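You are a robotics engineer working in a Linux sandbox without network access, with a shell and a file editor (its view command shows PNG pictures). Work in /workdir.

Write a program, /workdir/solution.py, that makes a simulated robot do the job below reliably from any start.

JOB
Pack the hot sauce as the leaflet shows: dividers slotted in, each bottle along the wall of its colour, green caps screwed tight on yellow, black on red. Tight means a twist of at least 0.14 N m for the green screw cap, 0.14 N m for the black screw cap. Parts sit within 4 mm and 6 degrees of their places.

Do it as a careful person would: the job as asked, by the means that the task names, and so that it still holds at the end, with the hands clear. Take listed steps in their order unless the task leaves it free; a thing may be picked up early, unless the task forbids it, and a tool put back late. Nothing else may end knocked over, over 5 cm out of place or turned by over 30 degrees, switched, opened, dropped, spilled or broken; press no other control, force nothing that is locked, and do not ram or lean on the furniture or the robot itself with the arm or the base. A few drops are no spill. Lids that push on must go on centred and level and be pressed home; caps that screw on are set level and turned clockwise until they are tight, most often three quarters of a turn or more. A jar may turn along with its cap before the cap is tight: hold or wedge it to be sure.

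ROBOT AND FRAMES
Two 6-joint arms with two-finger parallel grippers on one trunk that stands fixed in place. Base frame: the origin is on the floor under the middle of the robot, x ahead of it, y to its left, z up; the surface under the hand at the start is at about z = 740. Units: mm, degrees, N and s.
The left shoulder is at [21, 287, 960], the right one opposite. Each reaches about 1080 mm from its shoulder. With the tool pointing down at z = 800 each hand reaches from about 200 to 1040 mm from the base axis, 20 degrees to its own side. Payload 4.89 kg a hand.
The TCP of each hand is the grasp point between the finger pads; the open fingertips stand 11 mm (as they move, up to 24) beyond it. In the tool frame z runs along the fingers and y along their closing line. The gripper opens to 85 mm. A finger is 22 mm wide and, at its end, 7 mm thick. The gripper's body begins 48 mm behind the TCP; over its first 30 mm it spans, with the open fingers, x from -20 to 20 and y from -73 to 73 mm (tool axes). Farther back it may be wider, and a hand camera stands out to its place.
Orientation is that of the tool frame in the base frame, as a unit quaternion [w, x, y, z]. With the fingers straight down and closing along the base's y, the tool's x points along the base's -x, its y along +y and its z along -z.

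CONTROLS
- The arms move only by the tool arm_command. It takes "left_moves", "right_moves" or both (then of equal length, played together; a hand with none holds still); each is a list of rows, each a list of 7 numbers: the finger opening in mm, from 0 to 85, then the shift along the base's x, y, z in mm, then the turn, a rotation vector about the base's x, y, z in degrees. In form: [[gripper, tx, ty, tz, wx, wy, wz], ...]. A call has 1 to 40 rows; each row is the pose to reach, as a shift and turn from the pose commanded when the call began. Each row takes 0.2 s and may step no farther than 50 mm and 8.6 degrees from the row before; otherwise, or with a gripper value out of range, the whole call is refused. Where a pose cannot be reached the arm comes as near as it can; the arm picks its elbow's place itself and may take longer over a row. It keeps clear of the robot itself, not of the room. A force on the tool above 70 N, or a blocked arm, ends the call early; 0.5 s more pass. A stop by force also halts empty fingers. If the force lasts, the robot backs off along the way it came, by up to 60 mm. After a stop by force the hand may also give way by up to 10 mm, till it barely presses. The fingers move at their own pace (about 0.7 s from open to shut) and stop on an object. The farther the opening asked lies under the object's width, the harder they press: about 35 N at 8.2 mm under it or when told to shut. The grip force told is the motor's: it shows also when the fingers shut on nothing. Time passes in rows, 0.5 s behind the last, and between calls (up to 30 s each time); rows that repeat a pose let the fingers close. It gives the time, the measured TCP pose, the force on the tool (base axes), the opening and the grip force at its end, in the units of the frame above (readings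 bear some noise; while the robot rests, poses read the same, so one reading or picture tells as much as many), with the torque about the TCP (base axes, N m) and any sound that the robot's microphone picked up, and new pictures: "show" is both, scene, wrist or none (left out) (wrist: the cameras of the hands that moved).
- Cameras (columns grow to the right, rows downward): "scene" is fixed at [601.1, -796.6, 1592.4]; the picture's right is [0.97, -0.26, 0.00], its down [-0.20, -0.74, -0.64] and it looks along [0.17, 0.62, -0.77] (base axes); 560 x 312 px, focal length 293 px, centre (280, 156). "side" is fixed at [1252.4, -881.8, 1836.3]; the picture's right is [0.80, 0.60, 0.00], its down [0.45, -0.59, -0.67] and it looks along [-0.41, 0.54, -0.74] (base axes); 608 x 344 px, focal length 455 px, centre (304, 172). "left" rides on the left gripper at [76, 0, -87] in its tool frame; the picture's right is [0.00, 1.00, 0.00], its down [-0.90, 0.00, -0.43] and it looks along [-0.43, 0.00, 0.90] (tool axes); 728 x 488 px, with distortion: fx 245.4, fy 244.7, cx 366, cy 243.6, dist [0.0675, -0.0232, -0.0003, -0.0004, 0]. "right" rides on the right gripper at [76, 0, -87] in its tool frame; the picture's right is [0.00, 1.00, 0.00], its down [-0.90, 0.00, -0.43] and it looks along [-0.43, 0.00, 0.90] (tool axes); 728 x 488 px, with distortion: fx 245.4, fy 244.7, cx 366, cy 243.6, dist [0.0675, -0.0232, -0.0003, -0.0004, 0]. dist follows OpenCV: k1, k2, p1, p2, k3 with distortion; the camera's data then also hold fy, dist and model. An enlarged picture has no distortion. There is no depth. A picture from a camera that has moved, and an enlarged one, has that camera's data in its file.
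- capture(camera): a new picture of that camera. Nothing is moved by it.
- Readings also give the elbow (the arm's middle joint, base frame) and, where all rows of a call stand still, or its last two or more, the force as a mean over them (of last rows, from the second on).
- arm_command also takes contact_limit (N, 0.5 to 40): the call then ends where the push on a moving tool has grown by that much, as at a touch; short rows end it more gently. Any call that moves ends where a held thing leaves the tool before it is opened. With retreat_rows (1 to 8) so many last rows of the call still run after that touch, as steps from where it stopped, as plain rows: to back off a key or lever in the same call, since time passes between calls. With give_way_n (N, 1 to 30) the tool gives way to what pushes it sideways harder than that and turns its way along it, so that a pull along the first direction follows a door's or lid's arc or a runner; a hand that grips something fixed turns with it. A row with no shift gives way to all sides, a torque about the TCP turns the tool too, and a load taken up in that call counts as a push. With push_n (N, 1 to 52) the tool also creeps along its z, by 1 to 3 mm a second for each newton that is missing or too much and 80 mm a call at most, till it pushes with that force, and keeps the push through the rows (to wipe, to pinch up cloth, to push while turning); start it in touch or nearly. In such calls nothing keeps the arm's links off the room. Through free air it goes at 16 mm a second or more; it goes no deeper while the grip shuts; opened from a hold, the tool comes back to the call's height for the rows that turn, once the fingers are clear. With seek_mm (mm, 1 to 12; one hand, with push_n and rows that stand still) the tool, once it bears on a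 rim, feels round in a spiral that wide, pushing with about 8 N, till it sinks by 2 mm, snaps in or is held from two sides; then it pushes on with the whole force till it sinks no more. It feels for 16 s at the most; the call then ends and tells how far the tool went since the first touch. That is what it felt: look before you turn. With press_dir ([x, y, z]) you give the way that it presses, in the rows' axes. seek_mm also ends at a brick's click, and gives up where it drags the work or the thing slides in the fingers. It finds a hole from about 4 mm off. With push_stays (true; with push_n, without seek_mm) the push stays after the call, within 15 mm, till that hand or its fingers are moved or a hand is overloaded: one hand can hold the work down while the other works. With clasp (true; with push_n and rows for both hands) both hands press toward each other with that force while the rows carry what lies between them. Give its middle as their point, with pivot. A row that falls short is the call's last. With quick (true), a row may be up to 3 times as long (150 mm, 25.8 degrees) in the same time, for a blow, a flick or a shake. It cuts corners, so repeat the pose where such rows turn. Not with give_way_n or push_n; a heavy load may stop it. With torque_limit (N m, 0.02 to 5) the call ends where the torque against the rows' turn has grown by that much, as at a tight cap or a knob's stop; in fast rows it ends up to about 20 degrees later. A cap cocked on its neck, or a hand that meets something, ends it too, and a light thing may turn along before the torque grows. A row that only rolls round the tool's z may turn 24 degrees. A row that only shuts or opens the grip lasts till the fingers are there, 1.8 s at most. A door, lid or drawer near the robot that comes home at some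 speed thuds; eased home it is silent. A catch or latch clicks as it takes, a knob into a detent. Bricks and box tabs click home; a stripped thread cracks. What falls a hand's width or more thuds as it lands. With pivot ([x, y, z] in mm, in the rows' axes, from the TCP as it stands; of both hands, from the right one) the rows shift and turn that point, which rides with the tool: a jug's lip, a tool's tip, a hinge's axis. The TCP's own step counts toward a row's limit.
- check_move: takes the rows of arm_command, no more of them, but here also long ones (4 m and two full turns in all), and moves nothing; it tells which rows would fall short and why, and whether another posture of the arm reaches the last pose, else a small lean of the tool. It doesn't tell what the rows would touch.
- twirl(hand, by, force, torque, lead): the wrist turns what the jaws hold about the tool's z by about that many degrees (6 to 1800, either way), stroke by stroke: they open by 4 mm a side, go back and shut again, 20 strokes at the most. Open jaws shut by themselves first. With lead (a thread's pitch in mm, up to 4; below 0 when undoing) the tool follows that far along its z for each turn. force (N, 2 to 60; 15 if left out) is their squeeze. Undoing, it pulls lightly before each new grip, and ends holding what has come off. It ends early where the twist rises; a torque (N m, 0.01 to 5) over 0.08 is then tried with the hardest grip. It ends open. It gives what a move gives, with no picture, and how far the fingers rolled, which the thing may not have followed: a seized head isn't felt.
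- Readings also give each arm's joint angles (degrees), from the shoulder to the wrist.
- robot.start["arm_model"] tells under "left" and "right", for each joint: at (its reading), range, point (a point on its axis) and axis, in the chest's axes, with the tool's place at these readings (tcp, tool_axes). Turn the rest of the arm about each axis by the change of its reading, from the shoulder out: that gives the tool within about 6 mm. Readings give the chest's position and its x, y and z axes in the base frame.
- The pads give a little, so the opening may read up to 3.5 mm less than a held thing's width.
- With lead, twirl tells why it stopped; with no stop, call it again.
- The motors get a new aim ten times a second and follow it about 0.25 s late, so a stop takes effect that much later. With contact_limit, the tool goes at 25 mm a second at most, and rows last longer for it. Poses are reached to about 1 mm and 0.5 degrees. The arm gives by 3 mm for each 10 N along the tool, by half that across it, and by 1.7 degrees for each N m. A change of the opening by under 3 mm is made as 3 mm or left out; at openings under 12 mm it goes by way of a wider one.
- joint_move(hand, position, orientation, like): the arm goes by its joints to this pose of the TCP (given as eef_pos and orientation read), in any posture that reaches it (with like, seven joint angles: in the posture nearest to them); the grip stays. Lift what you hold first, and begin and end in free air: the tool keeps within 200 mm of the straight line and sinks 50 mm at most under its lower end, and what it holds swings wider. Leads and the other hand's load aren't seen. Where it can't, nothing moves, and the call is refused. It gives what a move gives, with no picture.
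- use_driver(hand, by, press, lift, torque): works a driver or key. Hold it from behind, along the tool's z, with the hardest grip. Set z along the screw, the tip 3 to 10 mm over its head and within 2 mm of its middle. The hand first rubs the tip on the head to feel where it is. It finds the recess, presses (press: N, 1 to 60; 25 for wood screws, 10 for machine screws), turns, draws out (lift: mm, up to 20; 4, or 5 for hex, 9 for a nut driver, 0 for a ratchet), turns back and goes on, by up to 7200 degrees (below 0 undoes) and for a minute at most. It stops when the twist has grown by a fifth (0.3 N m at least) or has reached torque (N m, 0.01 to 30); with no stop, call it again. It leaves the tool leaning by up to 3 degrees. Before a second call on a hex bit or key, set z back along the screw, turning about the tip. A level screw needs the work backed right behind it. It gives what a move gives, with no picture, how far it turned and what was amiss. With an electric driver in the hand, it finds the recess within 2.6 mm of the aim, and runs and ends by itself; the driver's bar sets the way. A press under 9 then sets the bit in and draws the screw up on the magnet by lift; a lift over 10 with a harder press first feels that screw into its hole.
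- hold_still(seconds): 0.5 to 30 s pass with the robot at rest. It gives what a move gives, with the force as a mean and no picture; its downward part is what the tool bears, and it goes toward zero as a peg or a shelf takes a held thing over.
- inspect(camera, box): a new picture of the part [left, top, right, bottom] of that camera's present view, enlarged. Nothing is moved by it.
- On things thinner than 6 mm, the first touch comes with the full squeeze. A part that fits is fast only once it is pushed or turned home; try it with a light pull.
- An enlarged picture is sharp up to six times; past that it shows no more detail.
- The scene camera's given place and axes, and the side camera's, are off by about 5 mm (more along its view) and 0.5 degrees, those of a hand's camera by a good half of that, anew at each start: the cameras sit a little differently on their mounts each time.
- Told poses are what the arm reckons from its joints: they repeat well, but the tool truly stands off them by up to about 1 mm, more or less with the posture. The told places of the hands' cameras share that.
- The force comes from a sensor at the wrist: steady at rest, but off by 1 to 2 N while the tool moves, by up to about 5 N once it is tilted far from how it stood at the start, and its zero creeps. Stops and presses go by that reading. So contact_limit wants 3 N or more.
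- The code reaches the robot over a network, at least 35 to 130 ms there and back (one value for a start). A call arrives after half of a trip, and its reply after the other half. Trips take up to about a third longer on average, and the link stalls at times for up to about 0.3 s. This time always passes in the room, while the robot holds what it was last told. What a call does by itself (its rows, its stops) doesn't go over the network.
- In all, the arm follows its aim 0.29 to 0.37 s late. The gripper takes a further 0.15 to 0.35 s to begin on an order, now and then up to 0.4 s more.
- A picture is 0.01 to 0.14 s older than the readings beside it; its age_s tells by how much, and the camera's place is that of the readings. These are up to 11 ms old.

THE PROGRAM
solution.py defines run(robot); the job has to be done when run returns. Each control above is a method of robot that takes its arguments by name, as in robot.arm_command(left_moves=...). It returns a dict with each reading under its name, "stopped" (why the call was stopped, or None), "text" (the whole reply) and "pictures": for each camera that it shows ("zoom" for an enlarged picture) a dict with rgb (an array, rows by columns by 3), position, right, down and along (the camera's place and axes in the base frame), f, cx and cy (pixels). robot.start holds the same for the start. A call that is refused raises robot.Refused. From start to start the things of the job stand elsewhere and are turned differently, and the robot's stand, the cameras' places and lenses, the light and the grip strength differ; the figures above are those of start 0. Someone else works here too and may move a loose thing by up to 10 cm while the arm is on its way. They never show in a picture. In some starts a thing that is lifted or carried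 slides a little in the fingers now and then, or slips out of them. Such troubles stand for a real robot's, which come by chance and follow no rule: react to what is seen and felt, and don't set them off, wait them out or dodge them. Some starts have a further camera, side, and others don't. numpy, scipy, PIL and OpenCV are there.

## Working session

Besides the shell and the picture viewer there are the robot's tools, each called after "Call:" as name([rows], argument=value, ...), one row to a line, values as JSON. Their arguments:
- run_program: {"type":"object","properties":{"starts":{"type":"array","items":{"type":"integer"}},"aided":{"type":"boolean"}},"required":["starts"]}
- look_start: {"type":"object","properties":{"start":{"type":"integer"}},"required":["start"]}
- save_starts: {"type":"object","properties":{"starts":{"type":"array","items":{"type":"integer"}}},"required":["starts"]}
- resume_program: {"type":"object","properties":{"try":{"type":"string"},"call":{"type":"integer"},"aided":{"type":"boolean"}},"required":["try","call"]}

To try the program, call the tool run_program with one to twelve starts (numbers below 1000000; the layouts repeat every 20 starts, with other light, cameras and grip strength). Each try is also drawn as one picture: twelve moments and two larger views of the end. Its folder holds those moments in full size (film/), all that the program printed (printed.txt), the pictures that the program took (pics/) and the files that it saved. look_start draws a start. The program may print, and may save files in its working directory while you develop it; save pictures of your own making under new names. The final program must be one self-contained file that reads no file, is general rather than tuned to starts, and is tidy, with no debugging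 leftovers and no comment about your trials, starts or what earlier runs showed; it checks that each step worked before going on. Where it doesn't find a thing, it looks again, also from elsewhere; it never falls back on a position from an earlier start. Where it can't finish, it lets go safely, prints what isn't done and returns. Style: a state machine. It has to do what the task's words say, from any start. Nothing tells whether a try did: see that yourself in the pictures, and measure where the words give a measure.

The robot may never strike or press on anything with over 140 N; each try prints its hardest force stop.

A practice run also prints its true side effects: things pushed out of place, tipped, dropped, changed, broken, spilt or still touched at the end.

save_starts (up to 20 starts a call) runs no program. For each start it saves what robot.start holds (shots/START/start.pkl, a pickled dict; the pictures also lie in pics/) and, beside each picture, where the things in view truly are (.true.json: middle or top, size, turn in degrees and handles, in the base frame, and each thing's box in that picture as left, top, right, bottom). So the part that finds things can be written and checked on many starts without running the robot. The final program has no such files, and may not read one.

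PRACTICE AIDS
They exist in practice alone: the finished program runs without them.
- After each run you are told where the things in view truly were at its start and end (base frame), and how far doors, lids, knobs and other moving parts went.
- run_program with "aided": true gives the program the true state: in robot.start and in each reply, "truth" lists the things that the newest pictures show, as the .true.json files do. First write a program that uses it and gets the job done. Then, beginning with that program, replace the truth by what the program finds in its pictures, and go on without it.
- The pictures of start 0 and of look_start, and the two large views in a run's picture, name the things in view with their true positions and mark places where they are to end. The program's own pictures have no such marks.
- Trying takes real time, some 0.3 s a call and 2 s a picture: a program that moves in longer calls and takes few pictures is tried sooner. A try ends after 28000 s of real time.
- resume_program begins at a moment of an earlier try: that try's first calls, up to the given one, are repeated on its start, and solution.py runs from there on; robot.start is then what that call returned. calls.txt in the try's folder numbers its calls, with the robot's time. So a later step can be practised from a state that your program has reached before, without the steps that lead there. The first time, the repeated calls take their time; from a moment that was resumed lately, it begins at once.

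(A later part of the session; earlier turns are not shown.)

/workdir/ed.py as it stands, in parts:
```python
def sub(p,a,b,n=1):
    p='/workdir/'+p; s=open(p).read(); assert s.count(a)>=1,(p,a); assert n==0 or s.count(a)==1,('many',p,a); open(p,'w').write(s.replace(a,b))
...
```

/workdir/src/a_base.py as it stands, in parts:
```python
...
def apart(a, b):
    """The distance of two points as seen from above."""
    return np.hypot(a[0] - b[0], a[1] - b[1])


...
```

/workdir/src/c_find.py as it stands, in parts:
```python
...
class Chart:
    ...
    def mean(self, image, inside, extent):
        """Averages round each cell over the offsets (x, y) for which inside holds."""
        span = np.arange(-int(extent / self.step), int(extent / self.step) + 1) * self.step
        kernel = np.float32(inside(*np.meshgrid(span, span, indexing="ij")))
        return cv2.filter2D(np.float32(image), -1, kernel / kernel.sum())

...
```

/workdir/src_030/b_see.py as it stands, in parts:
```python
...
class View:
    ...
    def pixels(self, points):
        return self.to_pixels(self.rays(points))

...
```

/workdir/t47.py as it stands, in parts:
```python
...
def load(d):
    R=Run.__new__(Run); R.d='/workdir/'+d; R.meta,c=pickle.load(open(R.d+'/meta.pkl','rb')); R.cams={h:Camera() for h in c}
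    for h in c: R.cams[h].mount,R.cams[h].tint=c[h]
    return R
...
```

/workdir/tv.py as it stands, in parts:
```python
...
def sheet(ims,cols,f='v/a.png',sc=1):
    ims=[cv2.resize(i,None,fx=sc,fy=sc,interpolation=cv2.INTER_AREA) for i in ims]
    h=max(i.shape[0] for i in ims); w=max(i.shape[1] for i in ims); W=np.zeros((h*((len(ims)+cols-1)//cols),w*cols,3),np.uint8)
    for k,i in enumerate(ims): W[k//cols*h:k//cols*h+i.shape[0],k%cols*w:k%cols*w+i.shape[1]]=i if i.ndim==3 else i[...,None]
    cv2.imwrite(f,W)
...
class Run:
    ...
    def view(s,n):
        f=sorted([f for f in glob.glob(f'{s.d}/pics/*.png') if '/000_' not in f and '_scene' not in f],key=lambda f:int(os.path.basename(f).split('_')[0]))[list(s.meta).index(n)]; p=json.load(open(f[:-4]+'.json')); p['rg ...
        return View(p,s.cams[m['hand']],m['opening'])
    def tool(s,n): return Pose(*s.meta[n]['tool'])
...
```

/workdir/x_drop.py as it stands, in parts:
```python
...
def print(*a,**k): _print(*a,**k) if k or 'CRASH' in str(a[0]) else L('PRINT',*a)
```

```bash
cd /workdir && sed -n 420,810p src/e_job.py
```

```text
        for seat in seats if thing.upright or thing.kind == "divider" else ():
            straight = grips[:1] if thing.kind == "cap" else grips
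            yield self.plan(thing, errand, straight, [self.carton * seat.local], seat)
        if thing.kind == "divider":
            yield from (self.plan_hand_over(thing, seats[0], lean, arm) for lean in (45, 57) for arm in self.arms)
        else:
            yield self.plan_standing(thing, seats)
        if thing.kind != "divider" and not thing.upright:
            spots = [spot for spot in self.free_spots(thing, seats) if apart(spot, thing.pose.place) > 60]
            spots = [spot + UP * thing.size[0] / 2 for spot in sorted(spots, key=itemgetter(0))[:4]]
            yield self.plan(thing, self.set_down, grips, [lying(*way) for way in product(spots, range(0, 360, 45))])
        yield self.plan_push(thing)
        for other in self.things:
            if other is not thing and thing.gap(other.pose(other.skin)) < 40:
                yield other.kind != "divider" and self.plan_standing(other, seats) or self.plan_push(other)

    def plan_standing(self, thing, seats):
        goals = [Pose(spot + UP * thing.size[2] / 2) for spot in self.free_spots(thing, seats)]
        return self.plan(thing, self.set_down, grips_for(thing), goals)

    def plan_hand_over(self, divider, seat, lean, arm):
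        """One hand holds a flat divider up by its edges, with its top toward the other hand."""
        goals = [Pose(MEETING_PLACE, yawed(yaw) @ turn((lean * arm.side, 0, 0))) for yaw in (0, -20, 20)]
        return self.plan(divider, self.hand_over, edge_grips(divider), goals, seat, [arm])

    def plan_push(self, thing):
        """A push with the fingertips that brings a low thing to where it can be gripped; None if there is none."""
        if thing.upright and thing.kind != "cap":
            return None
        higher, sides = self.higher_than(thing), ConvexHull(thing.hull[:, :2]).equations
        grips = grips_for(thing) + (edge_grips(thing) if thing.kind == "divider" else [])
        picks = [(Clearance(self.nearest_arm(thing.pose.place), higher, grip.opening), pick)
                 for grip, spin in product(grips, spins(thing))
                 if (pick := thing.pose * spin * grip.hold.inverse()).tilt > 118 and abs(pick.axes[2, 1]) < 0.8]
        picks = [picks[k] for k in self.chance.permutation(len(picks))[:24]]

        def gap(points):
            return (points[:, :2] @ sides[:, :2].T + sides[:, 2]).max(1)

        def merit(shift):
            room = max((clearance(pick.moved(shift + UP * 3)) for clearance, pick in picks), default=0)
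            return min(room, 16) - np.linalg.norm(shift) / 25 + self.chance.normal(0, 1)

        foot = thing.hull[:, 2].min()
        ahead = higher[(higher[:, 2] > foot + 6) & (gap(higher) > -3)]
        path, least = np.linspace(0, 1, 7), np.minimum(gap(ahead), 4) - 6
        ways = [thing.pose.yaw + angle for angle in range(0, 360, 15)]
        shifts = [length * yawed(way)[:, 0] for length in (30, 60, 90, 130) for way in ways]
        shifts = [shift for shift in shifts if all(angle_between(shift, tried) > 50 for tried in thing.pushes)
                  and self.inset(thing.pose.place + shift) > 90
                  and all((gap(ahead - shift * t) > least).all() for t in path)]
        level = foot + {"divider": -1 if thing.pose.tilt > 70 else 12, "cap": 5, "bottle": 35}[thing.kind]
        margins, leans = (16, -4) if thing.kind == "bottle" else (16,), ((0, 0, 0), (0, 20, 0), (30, 0, 0), (-30, 0, 0))
        for shift in sorted(shifts, key=merit, reverse=True):
            line, options = at_height(thing.pose.place, level) - np.outer(range(150), unit(shift)), []
            for margin, aside, yaw, lean, arm in product(margins, (0, 8, -8), range(0, 360, 90), leans, self.arms):
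                behind = Pose(line[np.argmax(gap(line) > margin)], yawed(heading(shift)))
                site = thing.pose.inverse() * behind * Pose((0, aside, 0), turn(lean) @ yawed(yaw))
                grip = Grip(site, 0, FINGERTIP + np.abs(lean).max() / 8, 0.0, 0.0)
                transfer = Transfer(thing, arm, grip, AS_IT_IS, self.push, thing.pose.moved(shift), AS_IT_IS)
                clearance = Clearance(arm, higher, 0)
                if all(clearance.effort(transfer.pick.moved(shift * t), 60) < np.inf for t in path):
                    options.append((clearance.effort(transfer.pick, 60) - margin + 2 * abs(aside), transfer))
            if options:
                return min(options, key=itemgetter(0))[1]
        return None

    def free_spots(self, thing, seats):
        """Places on bare table, near the thing, that an arm reaches as well as one of the seats."""
        bare = self.chart.layer(TABLE, lambda rgb: has_colour(rgb, "grey") & (np.abs(rgb.mean(-1) - 1) < 0.45))[0]
        grid = self.chart.points(TABLE)[::8, ::8][self.chart.disc(bare, 70)[::8, ::8] > 0.9]
        grid, spots = grid[cdist(grid[:, :2], self.obstacles(thing)[:, :2]).min(1) > 70], []
        grid = [spot for spot in grid if self.inset(spot) > 70]
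        arms = [arm for arm in self.arms
                if any(arm.margin(Pose(at_height(self.carton(seat.local.place), 950), DOWN)) > 0 for seat in seats)]
        for spot in sorted(grid, key=lambda spot: apart(spot, thing.pose.place)):
            if (len(spots) < 12 and all(apart(spot, other) > 70 for other in spots)
                    and any(arm.margin(Pose(at_height(spot, 1000), DOWN)) > 20 for arm in arms)):
                spots.append(spot)
        return spots

    def plan(self, thing, errand, grips, goals, seat=None, arms=None):
        """The least awkward transfer of the thing to one of the goals; None if there is none."""
        around_thing, around_goal = self.obstacles(thing), self.obstacles(thing, carton=not seat)
        best, least, entry = None, np.inf, entry_height(thing, seat)
        higher, room = self.higher_than(thing), 1 if self.doubted(thing) else 3
        for grip, arm in product(grips, arms or self.arms):
            tool, clearance = grip.hold.inverse(), Clearance(arm, higher, grip.opening)
            picks = [(thing.pose * spin * tool, spin) for spin in spins(thing)]
            pick_effort, pick_spin = min(((clearance.effort(pick, hover_lift(thing, pick), room), spin)
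                                          for pick, spin in picks), key=itemgetter(0))
            pick_effort += self.chance.uniform(0, 30 * self.doubted(thing))
            if pick_effort >= least:
                continue
            clearance = Clearance(arm, around_goal, grip.opening)
            effort, goal, goal_spin = min(
                ((pick_effort + clearance.effort(goal * spin * tool, entry) + apart(goal.place, thing.pose.place) / 10,
                  goal, spin) for goal, spin in product(goals, spins(thing))),
                key=itemgetter(0), default=(np.inf, None, None))
            if effort < least:
                transfer = Transfer(thing, arm, grip, pick_spin, errand, goal, goal_spin, seat)
                with suppress(Trouble):
                    Clearance(arm, around_thing, grip.width, thing, grip.hold).route(
                        transfer.hover, transfer.tool_for(goal).moved(UP * entry))
                    best, least = transfer, effort
        return best

    def approach(self):
        """Hovers over the part and checks that it is still there."""
        transfer = self.transfer
        arm, thing = transfer.arm, transfer.thing
        arm.set_grip(transfer.grip.opening)
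        self.travel(arm, transfer.hover)
        pose = self.measure(arm, thing)
        touch = self.push if transfer.errand == self.push else self.take
        if pose is None and thing.kind == "bottle" and thing.upright:
            raise Trouble(f"the {thing} is not where it was")
        if pose is None:
            return touch if thing.examined else self.examine
        same = apart(pose.place, thing.pose.place) < 5 and angle_between(pose.axes[:, 2], thing.pose.axes[:, 2]) < 15
        thing.pose = pose
        return touch if same else self.choose

    def examine(self):
        """Looks at a part from all sides, to tell how it rests."""
        thing = self.transfer.thing
        place, hiders = thing.pose.place, self.hiders(thing.pose.place, thing)
        views = self.look_around(place, thing.size.max() + 50)
        if thing.kind == "cap":
            pose = find_cap(views, cap_postures(place, 15), 18, hiders)
            pose = pose and closed_end_first(views, pose)
        elif thing.kind == "bottle":
            pose = next(iter(find_lying_bottles(Chart(views, place, (130, 130), hiders=hiders), thing.sort, hiders)), None)
        else:
            pose = find_fallen_divider(views, thing.sort, place, hiders)
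        if pose is None:
            raise Trouble(f"the {thing} is not where it was")
        thing.pose, thing.examined = pose, True
        return self.choose

    def grasp(self, transfer):
        """Brings the open fingers to the part and shuts them on it."""
        arm, thing, pick = transfer.arm, transfer.thing, transfer.pick
        if arm.feel_down(pick, 6) and arm.pose.place[2] > pick.place[2] + 2:
            raise Trouble(f"the {thing} cannot be reached for something in the way")
        arm.set_grip(0.0)
        if abs(arm.read("opening") - transfer.grip.width) > 1.2 + 0.04 * transfer.grip.width:
            arm.set_grip(transfer.grip.opening)
            raise Trouble(f"the {thing} does not feel right between the fingers")
        offset = arm.pose.local(thing.pose.place) - transfer.hold.place
        transfer.hold = transfer.hold.moved(offset * (1, 0, 1))

    def take(self):
        transfer = self.transfer
        arm, hover = transfer.arm, transfer.hover
        arm.move(hover)
        self.grasp(transfer)
        arm.loaded = True
        self.things.remove(transfer.thing)
        arm.move(hover)
        return transfer.errand

    def push(self):
        """Lowers the shut fingers behind a thing and pushes it along, as far as it goes freely."""
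        transfer = self.transfer
        arm, thing = transfer.arm, transfer.thing
        thing.pushes.append(transfer.goal.place - thing.pose.place)
        arm.move(transfer.hover)
        arm.feel_down(transfer.pick, 4)
        start = arm.pose.moved(UP * 0.5)
        arm.move(start.moved(thing.pushes[-1] + 9 * unit(thing.pushes[-1])), step=5, contact_limit=9)
        shift = at_height(arm.pose.place - start.place, 0)
        thing.pose = thing.pose.moved(shift - 9 * unit(shift))
        arm.move(arm.aim.moved(UP * 60 - 6 * unit(shift)))
        return self.examine

    def hand_over(self):
        """Holds the divider up, and takes it by its top edge with the other hand."""
        first, thing = self.transfer, self.transfer.thing
        giver, taker = sorted(self.arms, key=lambda arm: arm is not first.arm)
        self.travel(giver, first.tool_for(first.goal))
        grip, held = grips_for(thing)[0], Thing(thing.kind, thing.sort, giver.pose * first.hold)
        spin, goal_spin = (min(spins(held), key=lambda spin: abs(taker.roll(pose * spin * grip.hold.inverse())))
                           for pose in (held.pose, self.carton * first.seat.local))
        taken = (held.pose * spin).local(giver.pose.place)[0]
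        grip = divider_grip(0, np.copysign(max(36 - abs(taken), 0), -taken))
        second = Transfer(held, taker, grip, spin, self.insert, None, goal_spin, first.seat)
        ready = second.pick * Pose(-UP * 45)
        taker.set_grip(grip.opening)
        self.go(taker, ready)
        held.pose = self.measure(taker, held) or held.pose
        try:
            self.grasp(second)
        except Trouble:
            taker.move(ready)
            raise
        # Should the divider have to be put back, it goes onto bare table.
        spot = (self.free_spots(thing, [first.seat]) + [thing.pose.place])[0]
        held.pose = Pose(spot + UP * DIVIDER_HEIGHT / 2, yawed(thing.pose.yaw))
        self.transfer, taker.loaded = second, True
        giver.set_grip(first.grip.opening + 6)
        giver.move(giver.aim * Pose(-UP * 90))
        return self.insert

    def look_in_hand(self):
        """Measures how the part sits in the fingers, in case it has slid."""
        transfer = self.transfer
        arm, thing = transfer.arm, transfer.thing
        shape, cue = (CAP_SHAPE, CUE[thing.sort]) if thing.kind == "cap" else (FOIL_SHAPE, COOL)
        held = arm.pose * transfer.hold
        view = arm.look(held(shape.mean(0) + corners((46, 46, 16))))
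        pose, share = fit([view], shape, held, cue, (3, 3, 3, 0, 0, 0), (4, 2, 1))
        if share > 0.6:
            transfer.hold = transfer.hold.moved((arm.pose.local(pose.place) - transfer.hold.place) * (1, 0, 1))

    # ------------------------------------------------------------ placing it

    def let_go(self, way):
        """Opens the fingers and draws them back along their own line."""
        arm, grip = self.transfer.arm, self.transfer.grip
        arm.set_grip(grip.width + 14)
        arm.move(arm.within_reach(arm.aim * Pose(-UP * way)))

    def set_down(self):
        """Puts the part on the table, from where it is taken anew."""
        transfer = self.transfer
        arm, thing, tool = transfer.arm, transfer.thing, transfer.tool_for(transfer.goal)
        self.travel(arm, tool.moved(UP * entry_height(thing, None)))
        if not arm.feel_down(tool.moved(-UP * 8), 4) or arm.pose.place[2] > tool.place[2] + 12:
            raise Trouble(f"the {thing} does not come to rest on the table")
        thing.pose, thing.examined = transfer.goal, False
        self.let_go(60)
        self.things.append(thing)
        return self.choose

    def insert(self):
        """Lowers a divider or a bottle into the carton, feeling for the way in."""
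        transfer = self.transfer
        arm, thing, seat = transfer.arm, transfer.thing, transfer.seat
        rim = CARTON[2] - CARTON_FLOOR
        self.travel(arm, transfer.tool_for(self.carton * seat.local).moved(UP * entry_height(thing, seat)))
        if thing.kind == "bottle":
            self.look_in_hand()
        self.look_at_carton(arm, [(arm.pose * transfer.hold)(thing.shape)])
        # The fingers that hold a short divider stop just above the long one; it drops the rest of the way.
        left_to_go = 22.5 if thing.sort == "short" else 0
        for radius, angle in [(0, 0)] + [(1.4, a) for a in range(0, 360, 90)] + [(2.6, a) for a in range(0, 360, 45)]:
            goal = self.carton * seat.local * Pose(yawed(angle)[:, 0] * radius)
            tool = transfer.tool_for(goal)
            arm.move(tool.at(arm.aim.place[2]), tool.moved(UP * (rim + 7)))
            arm.feel_down(tool.moved(UP * (left_to_go or -6)), 8)
            if arm.pose.place[2] < tool.place[2] + left_to_go + 8:
                self.let_go(60)
                return self.check_seat
            arm.move(arm.aim.at(tool.place[2] + rim + 7))
        raise Trouble(f"the {thing} does not go into its place")

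    def check_seat(self):
        """Makes sure that the part is where it belongs: by touch for a divider, else by sight."""
        arm, thing, seat = self.transfer.arm, self.transfer.thing, self.transfer.seat
        thing.pose = self.carton * seat.local
        if thing.kind == "divider":
            top = Pose(thing.pose(UP * (DIVIDER_HEIGHT / 2 + FINGERTIP)), arm.aim.axes)
            arm.set_grip(0.0)
            arm.move(top.moved(UP * 24))
            seat.filled = arm.feel_down(top.moved(-UP * 6), 6) and arm.pose.place[2] < top.place[2] + 3
            arm.rise(40)
        else:
            seat.filled = self.in_sight(arm, thing)
        if not seat.filled:
            raise Trouble(f"the {thing} is not in its place")
        self.attempts = self.troubles = 0
        return self.choose

    def set_on(self):
        """Sets the cap level on its bottle's neck, with the wrist wound back as far as it goes."""
        transfer = self.transfer
        arm, home = transfer.arm, self.carton(transfer.seat.local.place)
        beside = arm.rolled(home + UP * 68, -UP, LAST_ROLL) * Pose((-14, 0, 0))
        self.travel(arm, arm.within_reach(arm.rolled(beside.place, -UP, LAST_ROLL)))
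        self.look_in_hand()
        expected = Pose(home - UP * (BOTTLE_HEIGHT / 2 - 5))
        view = arm.look(home + corners((64, 64, 10)))
        bottle = find_mouth([view], expected, 14, [(arm.pose * transfer.hold)(CAP_SHAPE)])
        if bottle is None or apart(bottle.place, home) > 16:
            raise Trouble("the bottle's mouth is not where it was")
        for radius, angle in [(0, 0)] + [(1.8, a) for a in range(0, 360, 60)]:
            place = at_height(bottle.place, home[2]) + yawed(angle)[:, 0] * radius
            axes = arm.rolled(place, -UP, LAST_ROLL).axes
            tool = Pose(place - axes @ transfer.hold.place, axes)
            arm.move(tool.at(arm.aim.place[2]), tool.moved(UP * 20))
            if arm.feel_down(tool.moved(-UP * 3), 5) and arm.pose.place[2] < tool.place[2] + 9:
                return self.screw
            arm.move(arm.aim.at(tool.place[2] + 20))
        raise Trouble("the cap does not sit on the neck")

    def twist(self, angle, step, **options):
        """Turns the tool clockwise about its own axis; tells whether the torque ended the turn."""
        arm = self.transfer.arm
        count = int(min(angle, arm.roll(arm.aim) + LAST_ROLL + 2) / step)
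        return arm.send([(0, 0, 0, *arm.aim.axes[:, 2] * step * k) for k in range(1, count + 1)], **options)

    def regrip(self, cap, roll):
        """Lets go of the cap, winds the wrist back and takes the cap again at this place."""
        arm, grip = self.transfer.arm, self.transfer.grip
        arm.set_grip(42.0)
        arm.rise(25)
        tool = arm.rolled(cap + UP * grip.hold.place[2], -UP, roll)
        arm.move(tool.at(arm.aim.place[2]))
        blocked = arm.feel_down(tool, 6)
        arm.set_grip(0.0)
        if blocked or abs(arm.read("opening") - grip.width) > 1.7:
            raise Trouble("the fingers did not shut on the cap")

    def screw(self):
        """Runs the cap down its thread."""
        arm, seat = self.transfer.arm, self.transfer.seat
        arm.loaded = False
        cap = at_height(arm.pose(self.transfer.hold.place), self.carton(seat.local.place)[2])
        self.twist(320, 20, push_n=10, torque_limit=0.12)
        self.regrip(cap, LAST_ROLL)
        self.twist(200, 20, push_n=10, torque_limit=0.08)
        return self.tighten

    def tighten(self):
        """Presses the bottle down and leans it into its cell, so that it cannot turn along, and twists."""
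        arm, seat = self.transfer.arm, self.transfer.seat
        inward = -np.sign(seat.local.place[:2] + 0.1)
        depth = min(9, 0.3 * arm.read("grasp_force"))
        leans = [self.carton.axes @ unit(np.append(inward * way, 0))
                 for way in ((1, 0), (0, 1), (1, 1), (-1, 0), (0, 1), (1, 1), (0, -1), (-1, -1))]
        leans = [(12 * lean - depth * UP, 7 * np.cross(UP, lean)) for lean in leans]
        for attempt, lean in enumerate([lean for lean in leans if arm.margin(arm.aim.moved(*lean)) > 0][:6]):
            cap = self.carton(seat.local.place)
            if attempt:
                self.regrip(cap, 60)
            upright = Pose(at_height(cap, arm.pose.place[2]), arm.aim.axes)
            arm.press(upright.moved(*lean))
            tight = self.twist(130, 5, torque_limit=TIGHT - 0.006 * attempt)
            arm.move(arm.rolled(upright.place, -UP, arm.roll(arm.aim)), step=5)
            self.let_go(50)
            self.look_at_carton(arm)
            if tight:
                return self.check_seat
        raise Trouble("the cap does not get tight")

    # ------------------------------------------------------------ trouble, and the end

    def recover(self):
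        """Frees the hands and looks at everything afresh."""
        self.troubles += 1
        print("Trouble:", self.problem)
        if self.troubles > 12:
            return self.give_up
        if self.transfer:
            self.doubts.append(self.transfer.thing.pose.place)
        with suppress(Trouble):
            self.free_hands()
        return self.survey if self.carton else self.get_bearings

    def free_hands(self):
        for arm in self.arms:
            if arm.loaded:
                arm.rise(70)
                self.travel(arm, arm.within_reach(self.transfer.hover.moved(UP * 70)))
                arm.move(self.transfer.hover)
                arm.feel_down(self.transfer.pick, 5)
            if arm.grip == 0:
                arm.set_grip(float(arm.read("opening")) + 14)
            if arm.aim.place[2] < 1000:
                arm.rise(60)

    def give_up(self):
        self.free_hands()
        return self.finish

    def finish(self):
        undone = [str(seat) for seat in self.seats if not seat.filled]
        print(f"Not done: {', '.join(undone)} ({self.problem})." if undone else "The hot sauce is packed.")
        for arm in self.arms:
            self.park(arm)


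def run(robot):
    Job(robot).run()
```

```bash
cd /workdir && cat tv.py x_drop.py sd.py sm.py dev_tail.py ed.py t49.py
```

```text
import sys,time
from ds import *
def src(*names): return ''.join(open(f'/workdir/src/{n}').read() for n in names)
exec(compile(src('a_base.py','b_see.py','c_find.py'),'vis','exec'))
def mkviews(its,cams): return [View(it['pic'],cams[it['hand']],it['last'][it['hand']+'_opening']) for it in its]
def tints(s):
    cams={h:Camera() for h in HANDS}
    G=lattice(np.arange(500,900,8),np.arange(-500,450,8),[740])
    V=mkviews(items(s,'survey'),cams); T={h:[] for h in HANDS}
    for v,it in zip(V,items(s,'survey')):
        c,ok=v.colours(G); T[it['hand']].append(c[ok])
    for h in HANDS: cams[h].tint=np.median(np.vstack(T[h]),0)
    return cams
def tpose(T): return Pose(T['centre'],yawed(T['yaw']))
def tnear(L,name,p=None):
    L=[t for t in L if name in t['name']]
    return min(L,key=lambda t:0 if p is None else np.linalg.norm(np.array(t['centre'][:len(p)])-p)) if L else None
def toolpose(it):
    h=it['hand'];q=it['last'][h+'_orientation']; return Pose(it['last'][h+'_eef_pos'],Rotation.from_quat([*q[1:],q[0]]).as_matrix())
def draw(v,outl=None,pose=None,shape=None,img=None,col=(0,255,255)):
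    if img is None: img=np.ascontiguousarray(v.raw[:,:,::-1]).copy()
    if outl is not None and len(outl.own):
        m=np.abs(outl.misses(pose))
        for p,e,c in zip(outl.found,m,outl.clear): cv2.circle(img,(int(p[0]*16),int(p[1]*16)),24,(255,0,0) if not c else (0,255,0) if e<0.6 else (255,0,255),-1,cv2.LINE_AA,4)
    if shape is not None:
        h=cv2.convexHull(np.float32(v.pixels(pose(shape))))
        cv2.polylines(img,[np.int32(h*16)],True,col,1,cv2.LINE_AA,4)
    return img
def sheet(ims,cols,f='v/a.png',sc=1):
    ims=[cv2.resize(i,None,fx=sc,fy=sc,interpolation=cv2.INTER_AREA) for i in ims]
    h=max(i.shape[0] for i in ims); w=max(i.shape[1] for i in ims); W=np.zeros((h*((len(ims)+cols-1)//cols),w*cols,3),np.uint8)
    for k,i in enumerate(ims): W[k//cols*h:k//cols*h+i.shape[0],k%cols*w:k%cols*w+i.shape[1]]=i if i.ndim==3 else i[...,None]
    cv2.imwrite(f,W)
def loadcal(s):
    c=pickle.load(open('/workdir/calib.pkl','rb'))[s]; cams={h:Camera() for h in HANDS}
    cams['left'].mount,cams['right'].mount,cams['left'].tint,cams['right'].tint=c; return cams
def alltruth(s): return list({(t['name'],tuple(t['centre'])):t for it in items(s,'survey') for t in it['truth']}.values())
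def OL(v,shape,pose,cue,reach=1.5,hiders=()): return Outline(v,v.beside(hiders),shape,pose,cue,reach)

import json
class Run:
    def __init__(s,name):
        s.d=sorted(glob.glob(f'/workdir/runs/{name}*'))[-1]; s.meta,c=pickle.load(open(s.d+'/meta.pkl','rb')); s.cams={h:Camera() for h in c}
        for h in c: s.cams[h].mount,s.cams[h].tint=c[h]
    def view(s,n):
        f=sorted([f for f in glob.glob(f'{s.d}/pics/*.png') if '/000_' not in f and '_scene' not in f],key=lambda f:int(os.path.basename(f).split('_')[0]))[list(s.meta).index(n)]; p=json.load(open(f[:-4]+'.json')); p['rgb']=cv2.imread(f)[:,:,::-1].copy(); m=s.meta[n]
        return View(p,s.cams[m['hand']],m['opening'])
    def tool(s,n): return Pose(*s.meta[n]['tool'])
    def carton(s,n): return Pose(*s.meta[n]['carton'])
    def nums(s,state): return [n for n,m in s.meta.items() if m['state']==state]

# ---- DEV: lets go of parts in mid-carry, to practise the recovery
RNG=None; DROPPED={}
_send=Arm.send
def send(self,rows,**o):
    global RNG
    j=JOB; t=j.transfer
    if self.loaded and t.seat and t.thing.kind in KINDS and not o and LAST['state'] in('insert','set_on') and DROPPED.get(sum(s.filled for s in j.seats)) is None and len(rows)>3:
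        RNG=RNG or np.random.default_rng(int(j.arms[0].finder.raw.astype(int).sum())+SEED)
        P=[self.aim.place+np.array(r[:3]) for r in rows]
        ok=[k for k,p in enumerate(P) if k>1 and (np.abs(j.carton.local(p))[:2]>CARTON[:2]/2+abs(OFF)).any()==(OFF>0)]
        DROPPED[sum(s.filled for s in j.seats)]=1
        if ok:
            k=RNG.choice(ok); w=t.grip.width+8
            mv=[[0.0 if i<k-2 else w,*map(float,r)] for i,r in enumerate(rows[:k+2])]
            self.reading=self.robot.arm_command(**{f'{self.name}_moves':mv}); self.aim=self.pose; self.grip=w; self.loaded=False
            self.robot.hold_still(seconds=1); j.troubles=0
            T=self.robot.capture(camera='scene').get('truth') or []
            T=[x for x in T if t.thing.kind in x['name'] and t.thing.sort in x['name'] and not any(apart(x['centre'],q.pose.place)<8 for q in j.things+j.packed() if q.kind==t.thing.kind)]
            L('DROP',t.thing,'at',P[k].round(),'->',[(x['centre'],x['tilt']) for x in T])
            raise Trouble('dev drop')
    return _send(self,rows,**o)
Arm.send=send
_choose=Job.choose
def choose(j):
    s=[s for s in j.seats if not s.filled]
    if s and ['divider','bottle','cap'].index(s[0].kind)>max(['divider','bottle','cap'].index(k) for k in KINDS): return j.finish
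    if j.troubles>4: return j.give_up
    return _choose(j)
Job.choose=choose
_print=print
def print(*a,**k): _print(*a,**k) if k or 'CRASH' in str(a[0]) else L('PRINT',*a)
import sys,glob,re
for d in sorted([d for a in sys.argv[1:] for d in glob.glob(f'runs/{a}*')]):
    Ls=open(d+'/log.txt').read().split('\n'); o=[]
    for l in Ls:
        if l.startswith('DROP'): o.append('\n  '+re.sub(r'\.0|\.','',l[5:]).replace(' bottle','').replace(' cap','').replace(' divider',''))
        elif '] recover' in l and 'dev drop' not in l: o.append(f"#{l.split()[0][1:]}:"+l.split('recover')[1].strip()[-34:]+';')
        elif l.startswith('   plan') and not re.search('-> (insert|set_on)',l): o.append(l.split('-> ')[1].split()[0]+'/'+l.split('lean ')[1].split()[0])
        elif 'Traceback' in l: o.append('CRASH')
        elif l.startswith('PRINT Not done'): o.append('\n  left %d'%(l.split('(')[0].count(',')+1))
    print(d[5:],' '.join(o))
import sys,glob,re,numpy as np
for d in sorted([d for a in sys.argv[1:] for d in glob.glob(f'runs/{a}*')],key=lambda d:(d[5:8],int(d.split('start')[1].split('_')[0]))):
    try: Ls=open(d+'/log.txt').read().split('\n')
    except FileNotFoundError: print(d,'no log'); continue
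    out=[];plan=''
    for i,l in enumerate(Ls):
        if l.startswith('   plan'): plan=' '.join(l.split()[1:3])
        if '] recover' in l: out.append(f"#{l.split()[0][1:]} {plan}: {l.split('recover')[1].strip()[:60]}")
        if 'Traceback' in l: out.append('CRASH')
    tw=[re.search(r'-> (-?\d+) (\w+)',l).groups() for l in Ls if l.startswith('   twist') and ', 5)' in l]
    nf=sum(l.startswith('   feel') for l in Ls)
    print(d[5:],Ls[-2][4:],'feels',nf,'tight',' '.join(a+('' if b=='True' else '!') for a,b in tw)); 
    out=[l[:330] for l in Ls if l.startswith('EVAL') and (len(sys.argv)>2 and sys.argv[-1]=='v' or 'bad 0' not in l)]+out
    for o in out[:7]: print('     ',o)


# ---- DEV ONLY
import time as _t, traceback as _tb
np.set_printoptions(suppress=True, precision=1, linewidth=200)
_LOG=open('log.txt','w')
def L(*a): print(*a,file=_LOG,flush=True)
class Proxy:
    def __init__(s,r): s.r=r; s.start=r.start; s.Refused=r.Refused; s.truth=r.start.get('truth') or []; s.n=0; s.pics=0; s.t=0
    def __getattr__(s,k):
        f=getattr(s.r,k)
        def g(**kw):
            s.n+=1; r=f(**kw); s.t=r.get('time_s',s.t)
            if r.get('pictures'):
                s.pics+=1
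                if r.get('truth') is not None: s.truth=r['truth']
            if 'heard' in r['text']: L('   heard',[l for l in r['text'].split('\n') if 'heard' in l])
            return r
        return g
def TN(name,p):
    T=[t for t in PX.truth if name in t['name']]
    return min(T,key=lambda t:np.linalg.norm(np.array(t['centre'])-p)) if T else None
def ERR(name,pose):
    t=TN(name,pose.place)
    return '' if t is None else f"err {pose.place-t['centre']} yaw {wrap(pose.yaw-t['yaw'],180):.1f} ttilt {t['tilt']}"
def hook(cls,name,after,before=None):
    f=getattr(cls,name) if not isinstance(cls,dict) else cls[name]
    def g(*a,**k):
        if before: before(*a,**k)
        r=f(*a,**k)
        if after: after(r,*a,**k)
        return r
    g.__name__=name
    if isinstance(cls,dict): cls[name]=g
    else: setattr(cls,name,g)
LAST={}
hook(globals(),'fit',lambda r,*a,**k:LAST.update(q=round(float(r[1]),2)))
def _st(n):
    hook(Job,n,None,lambda j:LAST.update(state=n) or L(f'[{PX.n} t{PX.t:.0f} p{PX.pics} cpu{_t.process_time():.0f}] {n}',j.problem if n=='recover' else ''))
for n in 'get_bearings survey find_dividers look_into_carton find_fallen_dividers choose approach examine take push hand_over set_down insert check_seat set_on screw tighten recover give_up finish'.split(): _st(n)
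def _things(r,j,*a):
    L('   carton',j.carton.place,round(j.carton.yaw,1),'things',[f'{t} {t.pose.place.round()} {t.pose.tilt:.0f}' for t in j.things])
hook(Job,'find_dividers',_things)
hook(Job,'find_fallen_dividers',lambda r,j:L('   fallen',[(str(t),t.pose.place.round(),round(t.pose.tilt),ERR('divider',t.pose)) for t in j.things if t.examined]))
hook(Job,'push',lambda r,j:L('   pushed',j.transfer.thing.pushes[-1],'to',j.transfer.thing.pose.place))
def _plan(r,j):
    t=j.transfer
    if r.__name__=='approach': L('   plan',t.thing,t.thing.pose.place,t.arm.name,'lean %.0f'%angle_between(t.pick.axes[:,2],-UP),'roll %.0f'%t.arm.roll(t.pick),'->',t.errand.__name__,t.seat.local.place if t.seat else (t.goal.place,round(t.goal.tilt)))
hook(Job,'choose',_plan)
hook(Job,'measure',lambda r,j,arm,th:L('   measure',th,LAST['q'],None if r is None else (r.place-th.pose.place,ERR(th.kind,r))))
hook(Job,'examine',lambda r,j:L('   examined',j.transfer.thing.pose.place,round(j.transfer.thing.pose.tilt),ERR(j.transfer.thing.kind,j.transfer.thing.pose)))
hook(Job,'look_at_carton',lambda r,j,*a:L('   carton',LAST['q'],ERR('carton',j.carton)))
hook(Job,'look_in_hand',lambda r,j:L('   inhand',LAST['q'],j.transfer.hold.place-j.transfer.grip.hold.place,ERR(j.transfer.thing.kind,j.transfer.arm.pose*j.transfer.hold)))
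hook(Arm,'feel_down',lambda r,a,g,f:L('   feel',r,'at',a.pose.place,'above goal %.1f'%(a.pose.place[2]-g.place[2])))
hook(Job,'twist',lambda r,j,*a,**k:L('   twist',a,k,'-> %.0f'%(LAST['roll']-j.transfer.arm.roll(j.transfer.arm.pose)),r,'z %.1f'%j.transfer.arm.pose.place[2],'F',j.transfer.arm.read('force'),'Tz %.3f'%j.transfer.arm.read('torque')[2]),lambda j,*a,**k:LAST.update(roll=j.transfer.arm.roll(j.transfer.arm.pose)))
hook(Arm,'set_grip',lambda r,a,o:L('   held %.1f %.0f'%(a.read('opening'),a.read('grasp_force')),a.read('force')) if o==0 else None)
hook(Arm,'press',lambda r,a,g:L('   press F',a.read('force'),'at',a.pose.place,'Tz %.3f'%a.read('torque')[2]))
def evaluate():
    T=PX.r.capture(camera='scene').get('truth')
    if not T: return
    c=[t for t in T if 'carton' in t['name']][0]; C=Pose(c['centre'],yawed(c['yaw'])); o=[]; bad=0
    for s in leaflet():
        K=[t for t in T if s.sort in t['name'] and s.kind in t['name']]
        if not K: o.append('?'); continue
        t=min(K,key=lambda t:np.linalg.norm(C.local(t['centre'])-s.local.place)); e=C.local(t['centre'])-s.local.place
        o.append('%.1f,%.1f,%.1f'%tuple(e)+(' t%d'%t['tilt'] if t['tilt'] else '')); bad+=np.linalg.norm(e)>3.5
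    L('EVAL bad',bad,'|'.join(o))
hook(Job,'in_sight',lambda r,j,a,t:L('   in sight',t,r))
import pickle as _pk
META={}; JOB=None
def _look(v,arm,*a):
    META[PX.n]=dict(hand=arm.name,opening=v.opening,tool=(arm.pose.place,arm.pose.axes),mount=arm.camera.mount.copy(),truth=PX.truth,state=LAST.get('state'),
        carton=None if JOB is None or JOB.carton is None else (JOB.carton.place,JOB.carton.axes))
    L('   pic',PX.n,arm.name,arm.pose.place.round()) if LAST.get('state') not in('get_bearings','survey') else None
hook(Arm,'look',_look)
def run(robot):
    global PX,JOB
    PX=Proxy(robot); JOB=j=Job(PX)
    try: j.run()
    except Exception: L(_tb.format_exc()); print('CRASH',_tb.format_exc()[-600:])
    evaluate()
    _pk.dump((META,{a.name:(a.camera.mount,a.camera.tint) for a in j.arms}),open('meta.pkl','wb'))
    L(f'end calls {PX.n} t {PX.t} pics {PX.pics}')
def sub(p,a,b,n=1):
    p='/workdir/'+p; s=open(p).read(); assert s.count(a)>=1,(p,a); assert n==0 or s.count(a)==1,('many',p,a); open(p,'w').write(s.replace(a,b))
def between(p,a,b,new):
    p='/workdir/'+p; s=open(p).read(); i=s.index(a); j=s.index(b,i+1) if b else len(s); open(p,'w').write(s[:i]+new+s[j:])
from t24 import *
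j=mkjob('038_start43',58); R=Run('038_start43')
V=[R.view(n) for n in R.nums('find_fallen_dividers')[4:8]]; p=find_fallen_divider(V,'long',at_height(j.carton.place,765),j.hiders(j.carton.place))
th=Thing('divider','long',p); j.things.append(th); pickle.dump((p.place,p.axes,j.carton.place,j.carton.axes),open('/tmp/p43.pkl','wb'))
print((j.carton.local(th.hull)+(0,0,34)).round()[[0,1,4,5]])
hi=j.higher_than(th); res=[]
for along in np.arange(-76,77,4):
  for lean in (-40,-25,-10,0,10,25,40):
    for yaw in(0,180):
      across=p.axes[:,2]; closing=unit(at_height(across,0)); x=unit(np.cross(closing,UP)); axes=np.c_[x,closing,np.cross(x,closing)]
      g=Grip(p.inverse()*Pose(p((along,0,0)),axes@yawed(yaw)),lean,17,70,64); C=Clearance(j.arms[0],hi,70); tool=p*g.hold.inverse()
      res.append((round(C(tool),1),along,lean,yaw))
print(sorted(res)[::-1][:6]); print(len(edge_grips(th)),p.axes[2])
j.doubts.append(p.place); j.things=[t for t in j.things if t.kind!='divider']+[th]
w=next(filter(None,j.ways(th,j.due())),None); print(w and (w.errand.__name__,w.arm.name,w.hold.place))
```

```bash
cd /workdir && python3 - <<'E'
from ed import *
sub('tv.py',"s.d=sorted(glob.glob(f'/workdir/runs/{name}*'))[-1];","s.d=f'/workdir/runs/{name}' if os.path.isdir(f'/workdir/runs/{name}') else sorted(glob.glob(f'/workdir/runs/{name}*'))[-1];")
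sub('t50.py',"Pool(8)","Pool(2)")
E
ls runs | grep 041; python3 sd.py 041; time timeout 550 python3 t50.py -v 2>&1 | tail -50
```

```text
041_start1
041_start10
041_start15
041_start43
041_start6
041_start9
041_start1 
  short at [677 -31 908] -> [([687, -11, 813], 90)] hand_over/0 
  short at [687  -5 908] -> [([720, 29, 801], 56)] #210:no short divider is within reach; #265:no short divider is within reach; #321:no short divider is within reach; #377:no short divider is within reach; 
  left 13
041_start10 
  long at [668 220 908] -> [([716, 276, 778], 94)] hand_over/4 
  short at [632 155 908] -> [([634, 143, 812], 90)] hand_over/0 
  short at [653 186 908] -> [([649, 179, 812], 90)] hand_over/0 
  left 12
041_start15 
  long at [601  11 893] -> [([605, 14, 813], 90)] hand_over/0 
  left 12
041_start43 
  long at [747  92 908] -> [([768, 162, 820], 25)] #119:no long divider is within reach; #179:no long divider is within reach; #239:no long divider is within reach; #299:no long divider is within reach; 
  left 15
041_start6 
  long at [615  61 908] -> [([639, 103, 783], 15)] #111:no long divider is within reach; #171:no long divider is within reach; #231:no long divider is within reach; #291:no long divider is within reach; 
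  left 15
041_start9 
  short at [584 -64 893] -> [([584, -63, 779], 0)] 
  short at [584 -13 908] -> [([627, 49, 801], 54)] #175:no short divider is within reach; #231:no short divider is within reach; #287:no short divider is within reach; #343:no short divider is within reach; 
  left 13
031_start0 [812, 144, 781] 56 ('0.93 0.83', 1.8)
031_start0 [817, 250, 776] 5 ('1.00 1.08', 144.9)
031_start0 [592, 33, 743] 89 ('1.00 1.25', 0.7)
032_start13 [710, 32, 744] 87 ('0.91 1.26', 0.6)
032_start13 [716, 37, 744] 87 ('0.96 1.23', 1.1)
032_start24 [805, 210, 755] 104 ('0.99 1.16', 0.6)
032_start24 [800, 197, 754] 101 ('0.99 1.24', 0.8)
032_start24 [805, 194, 753] 101 ('0.98 1.15', 0.5) ('0.75 1.21', 0.6)
032_start8 [694, 42, 744] 90 ('1.00 1.14', 0.7)
032_start8 [690, 91, 752] 90 ('1.00 1.11', 0.7)
033_start0 [807, 140, 777] 84 ('0.96 0.87', 0.6)
033_start0 [773, 216, 759] 90 ('1.00 1.01', 0.4)
033_start13 [785, 189, 780] 42 ('0.82 0.82', 1.7)
033_start19 [769, 245, 759] 90 ('0.99 1.09', 0.2)
033_start19 [665, 269, 759] 90 ('1.00 1.09', 0.3)
033_start24 [802, 208, 754] 108 ('0.99 1.13', 0.6)
033_start24 [749, 175, 755] 109 ('0.92 1.29', 1.3)
037_start2 [685, 179, 754] 90 ('1.00 1.21', 0.5)
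037_start2 [666, 1, 813] 90 ('0.46 0.90', 3.1)
037_start2 [669, 12, 813] 90 ('0.62 1.08', 0.4)
037_start3 [728, 35, 812] 28 ('0.42 0.49', 0.7)
037_start3 [717, -25, 813] 90 ('0.83 1.12', 0.9)
037_start5 [666, 25, 744] 90 ('0.79 0.83', 0.5)
037_start5 [672, 32, 744] 87 ('0.91 1.16', 0.4)
037_start5 [717, -4, 744] 90 ('0.77 0.95', 0.4) ('0.58 0.63', 2.0)
037_start5 [709, -1, 812] 28 ('0.53 0.17', 15.7)
038_start43 [721, 35, 783] 92 ('0.92 1.16', 0.6)
041_start1 [687, -11, 813] 90 ('0.77 1.34', 0.9)
041_start1 [720, 29, 801] 56 ('0.50 0.82', 1.3)
041_start10 [716, 276, 778] 94 ('0.91 0.92', 0.8)
041_start10 [634, 143, 812] 90 ('0.76 1.34', 1.2)
041_start10 [649, 179, 812] 90 ('0.16 -0.01', None) ('0.78 1.56', 0.8)
041_start15 [605, 14, 813] 90 ('0.99 1.44', 1.8)
041_start43 [768, 162, 820] 25 ('0.28 0.17', None) ('0.25 0.08', None) ('0.29 0.15', None)
041_start6 [639, 103, 783] 15 ('0.33 0.45', None) ('0.48 0.41', 0.3)
041_start9 [627, 49, 801] 54 ('0.23 -0.09', None)
36 min ok 0.42
real	2m57.936s
user	5m18.748s
sys	0m1.597s
```

```bash
cd /workdir && cat > t52.py <<'E'
from t47 import *
C,r=pickle.load(open('/tmp/r50.pkl','rb'))
ims=[]
for d,g0,grp,F,T in C:
    if d[5:] in('041_start43','041_start9','041_start6') or (d[5:]=='041_start1' and F['tilt']==56):
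        R=load(d); best=None
        for k in range(0,len(grp)-3,4):
            place=np.mean([R.tool(n)((60,0,0)) for n in grp[k:k+4]],0)
            if best is None or apart(place,F['centre'])<best[0]: best=(apart(place,F['centre']),k)
        k=best[1]; print(d,F,best)
        for n in grp[k:k+4]:
            v=R.view(n); im=np.ascontiguousarray(v.raw[:,:,::-1]); p=v.pixels(np.array(F['centre'],float)); cv2.circle(im,(int(p[0]),int(p[1])),5,(255,0,255),2)
            ims.append(cv2.resize(im,(400,int(400*im.shape[0]/im.shape[1]))))
sheet(ims,4)
E
python3 t52.py
```

```text
runs/041_start1 {'name': 'short divider', 'centre': [720.0, 29.0, 801.0], 'size': [107.0, 3.0, 64.0], 'yaw': -167.0, 'tilt': 56, 'foot_top_z': [741.0, 861.0]} (np.float64(19.053511663047377), 0)
runs/041_start43 {'name': 'long divider', 'centre': [768.0, 162.0, 820.0], 'size': [158.0, 3.0, 64.0], 'yaw': -90.0, 'tilt': 25, 'foot_top_z': [757.0, 883.0]} (np.float64(43.56702780481477), 0)
runs/041_start6 {'name': 'long divider', 'centre': [639.0, 103.0, 783.0], 'size': [158.0, 3.0, 64.0], 'yaw': -72.0, 'tilt': 15, 'foot_top_z': [743.0, 823.0]} (np.float64(95.37563774246337), 4)
runs/041_start9 {'name': 'short divider', 'centre': [627.0, 49.0, 801.0], 'size': [107.0, 3.0, 64.0], 'yaw': -161.0, 'tilt': 54, 'foot_top_z': [741.0, 860.0]} (np.float64(97.29526024509518), 4)
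```

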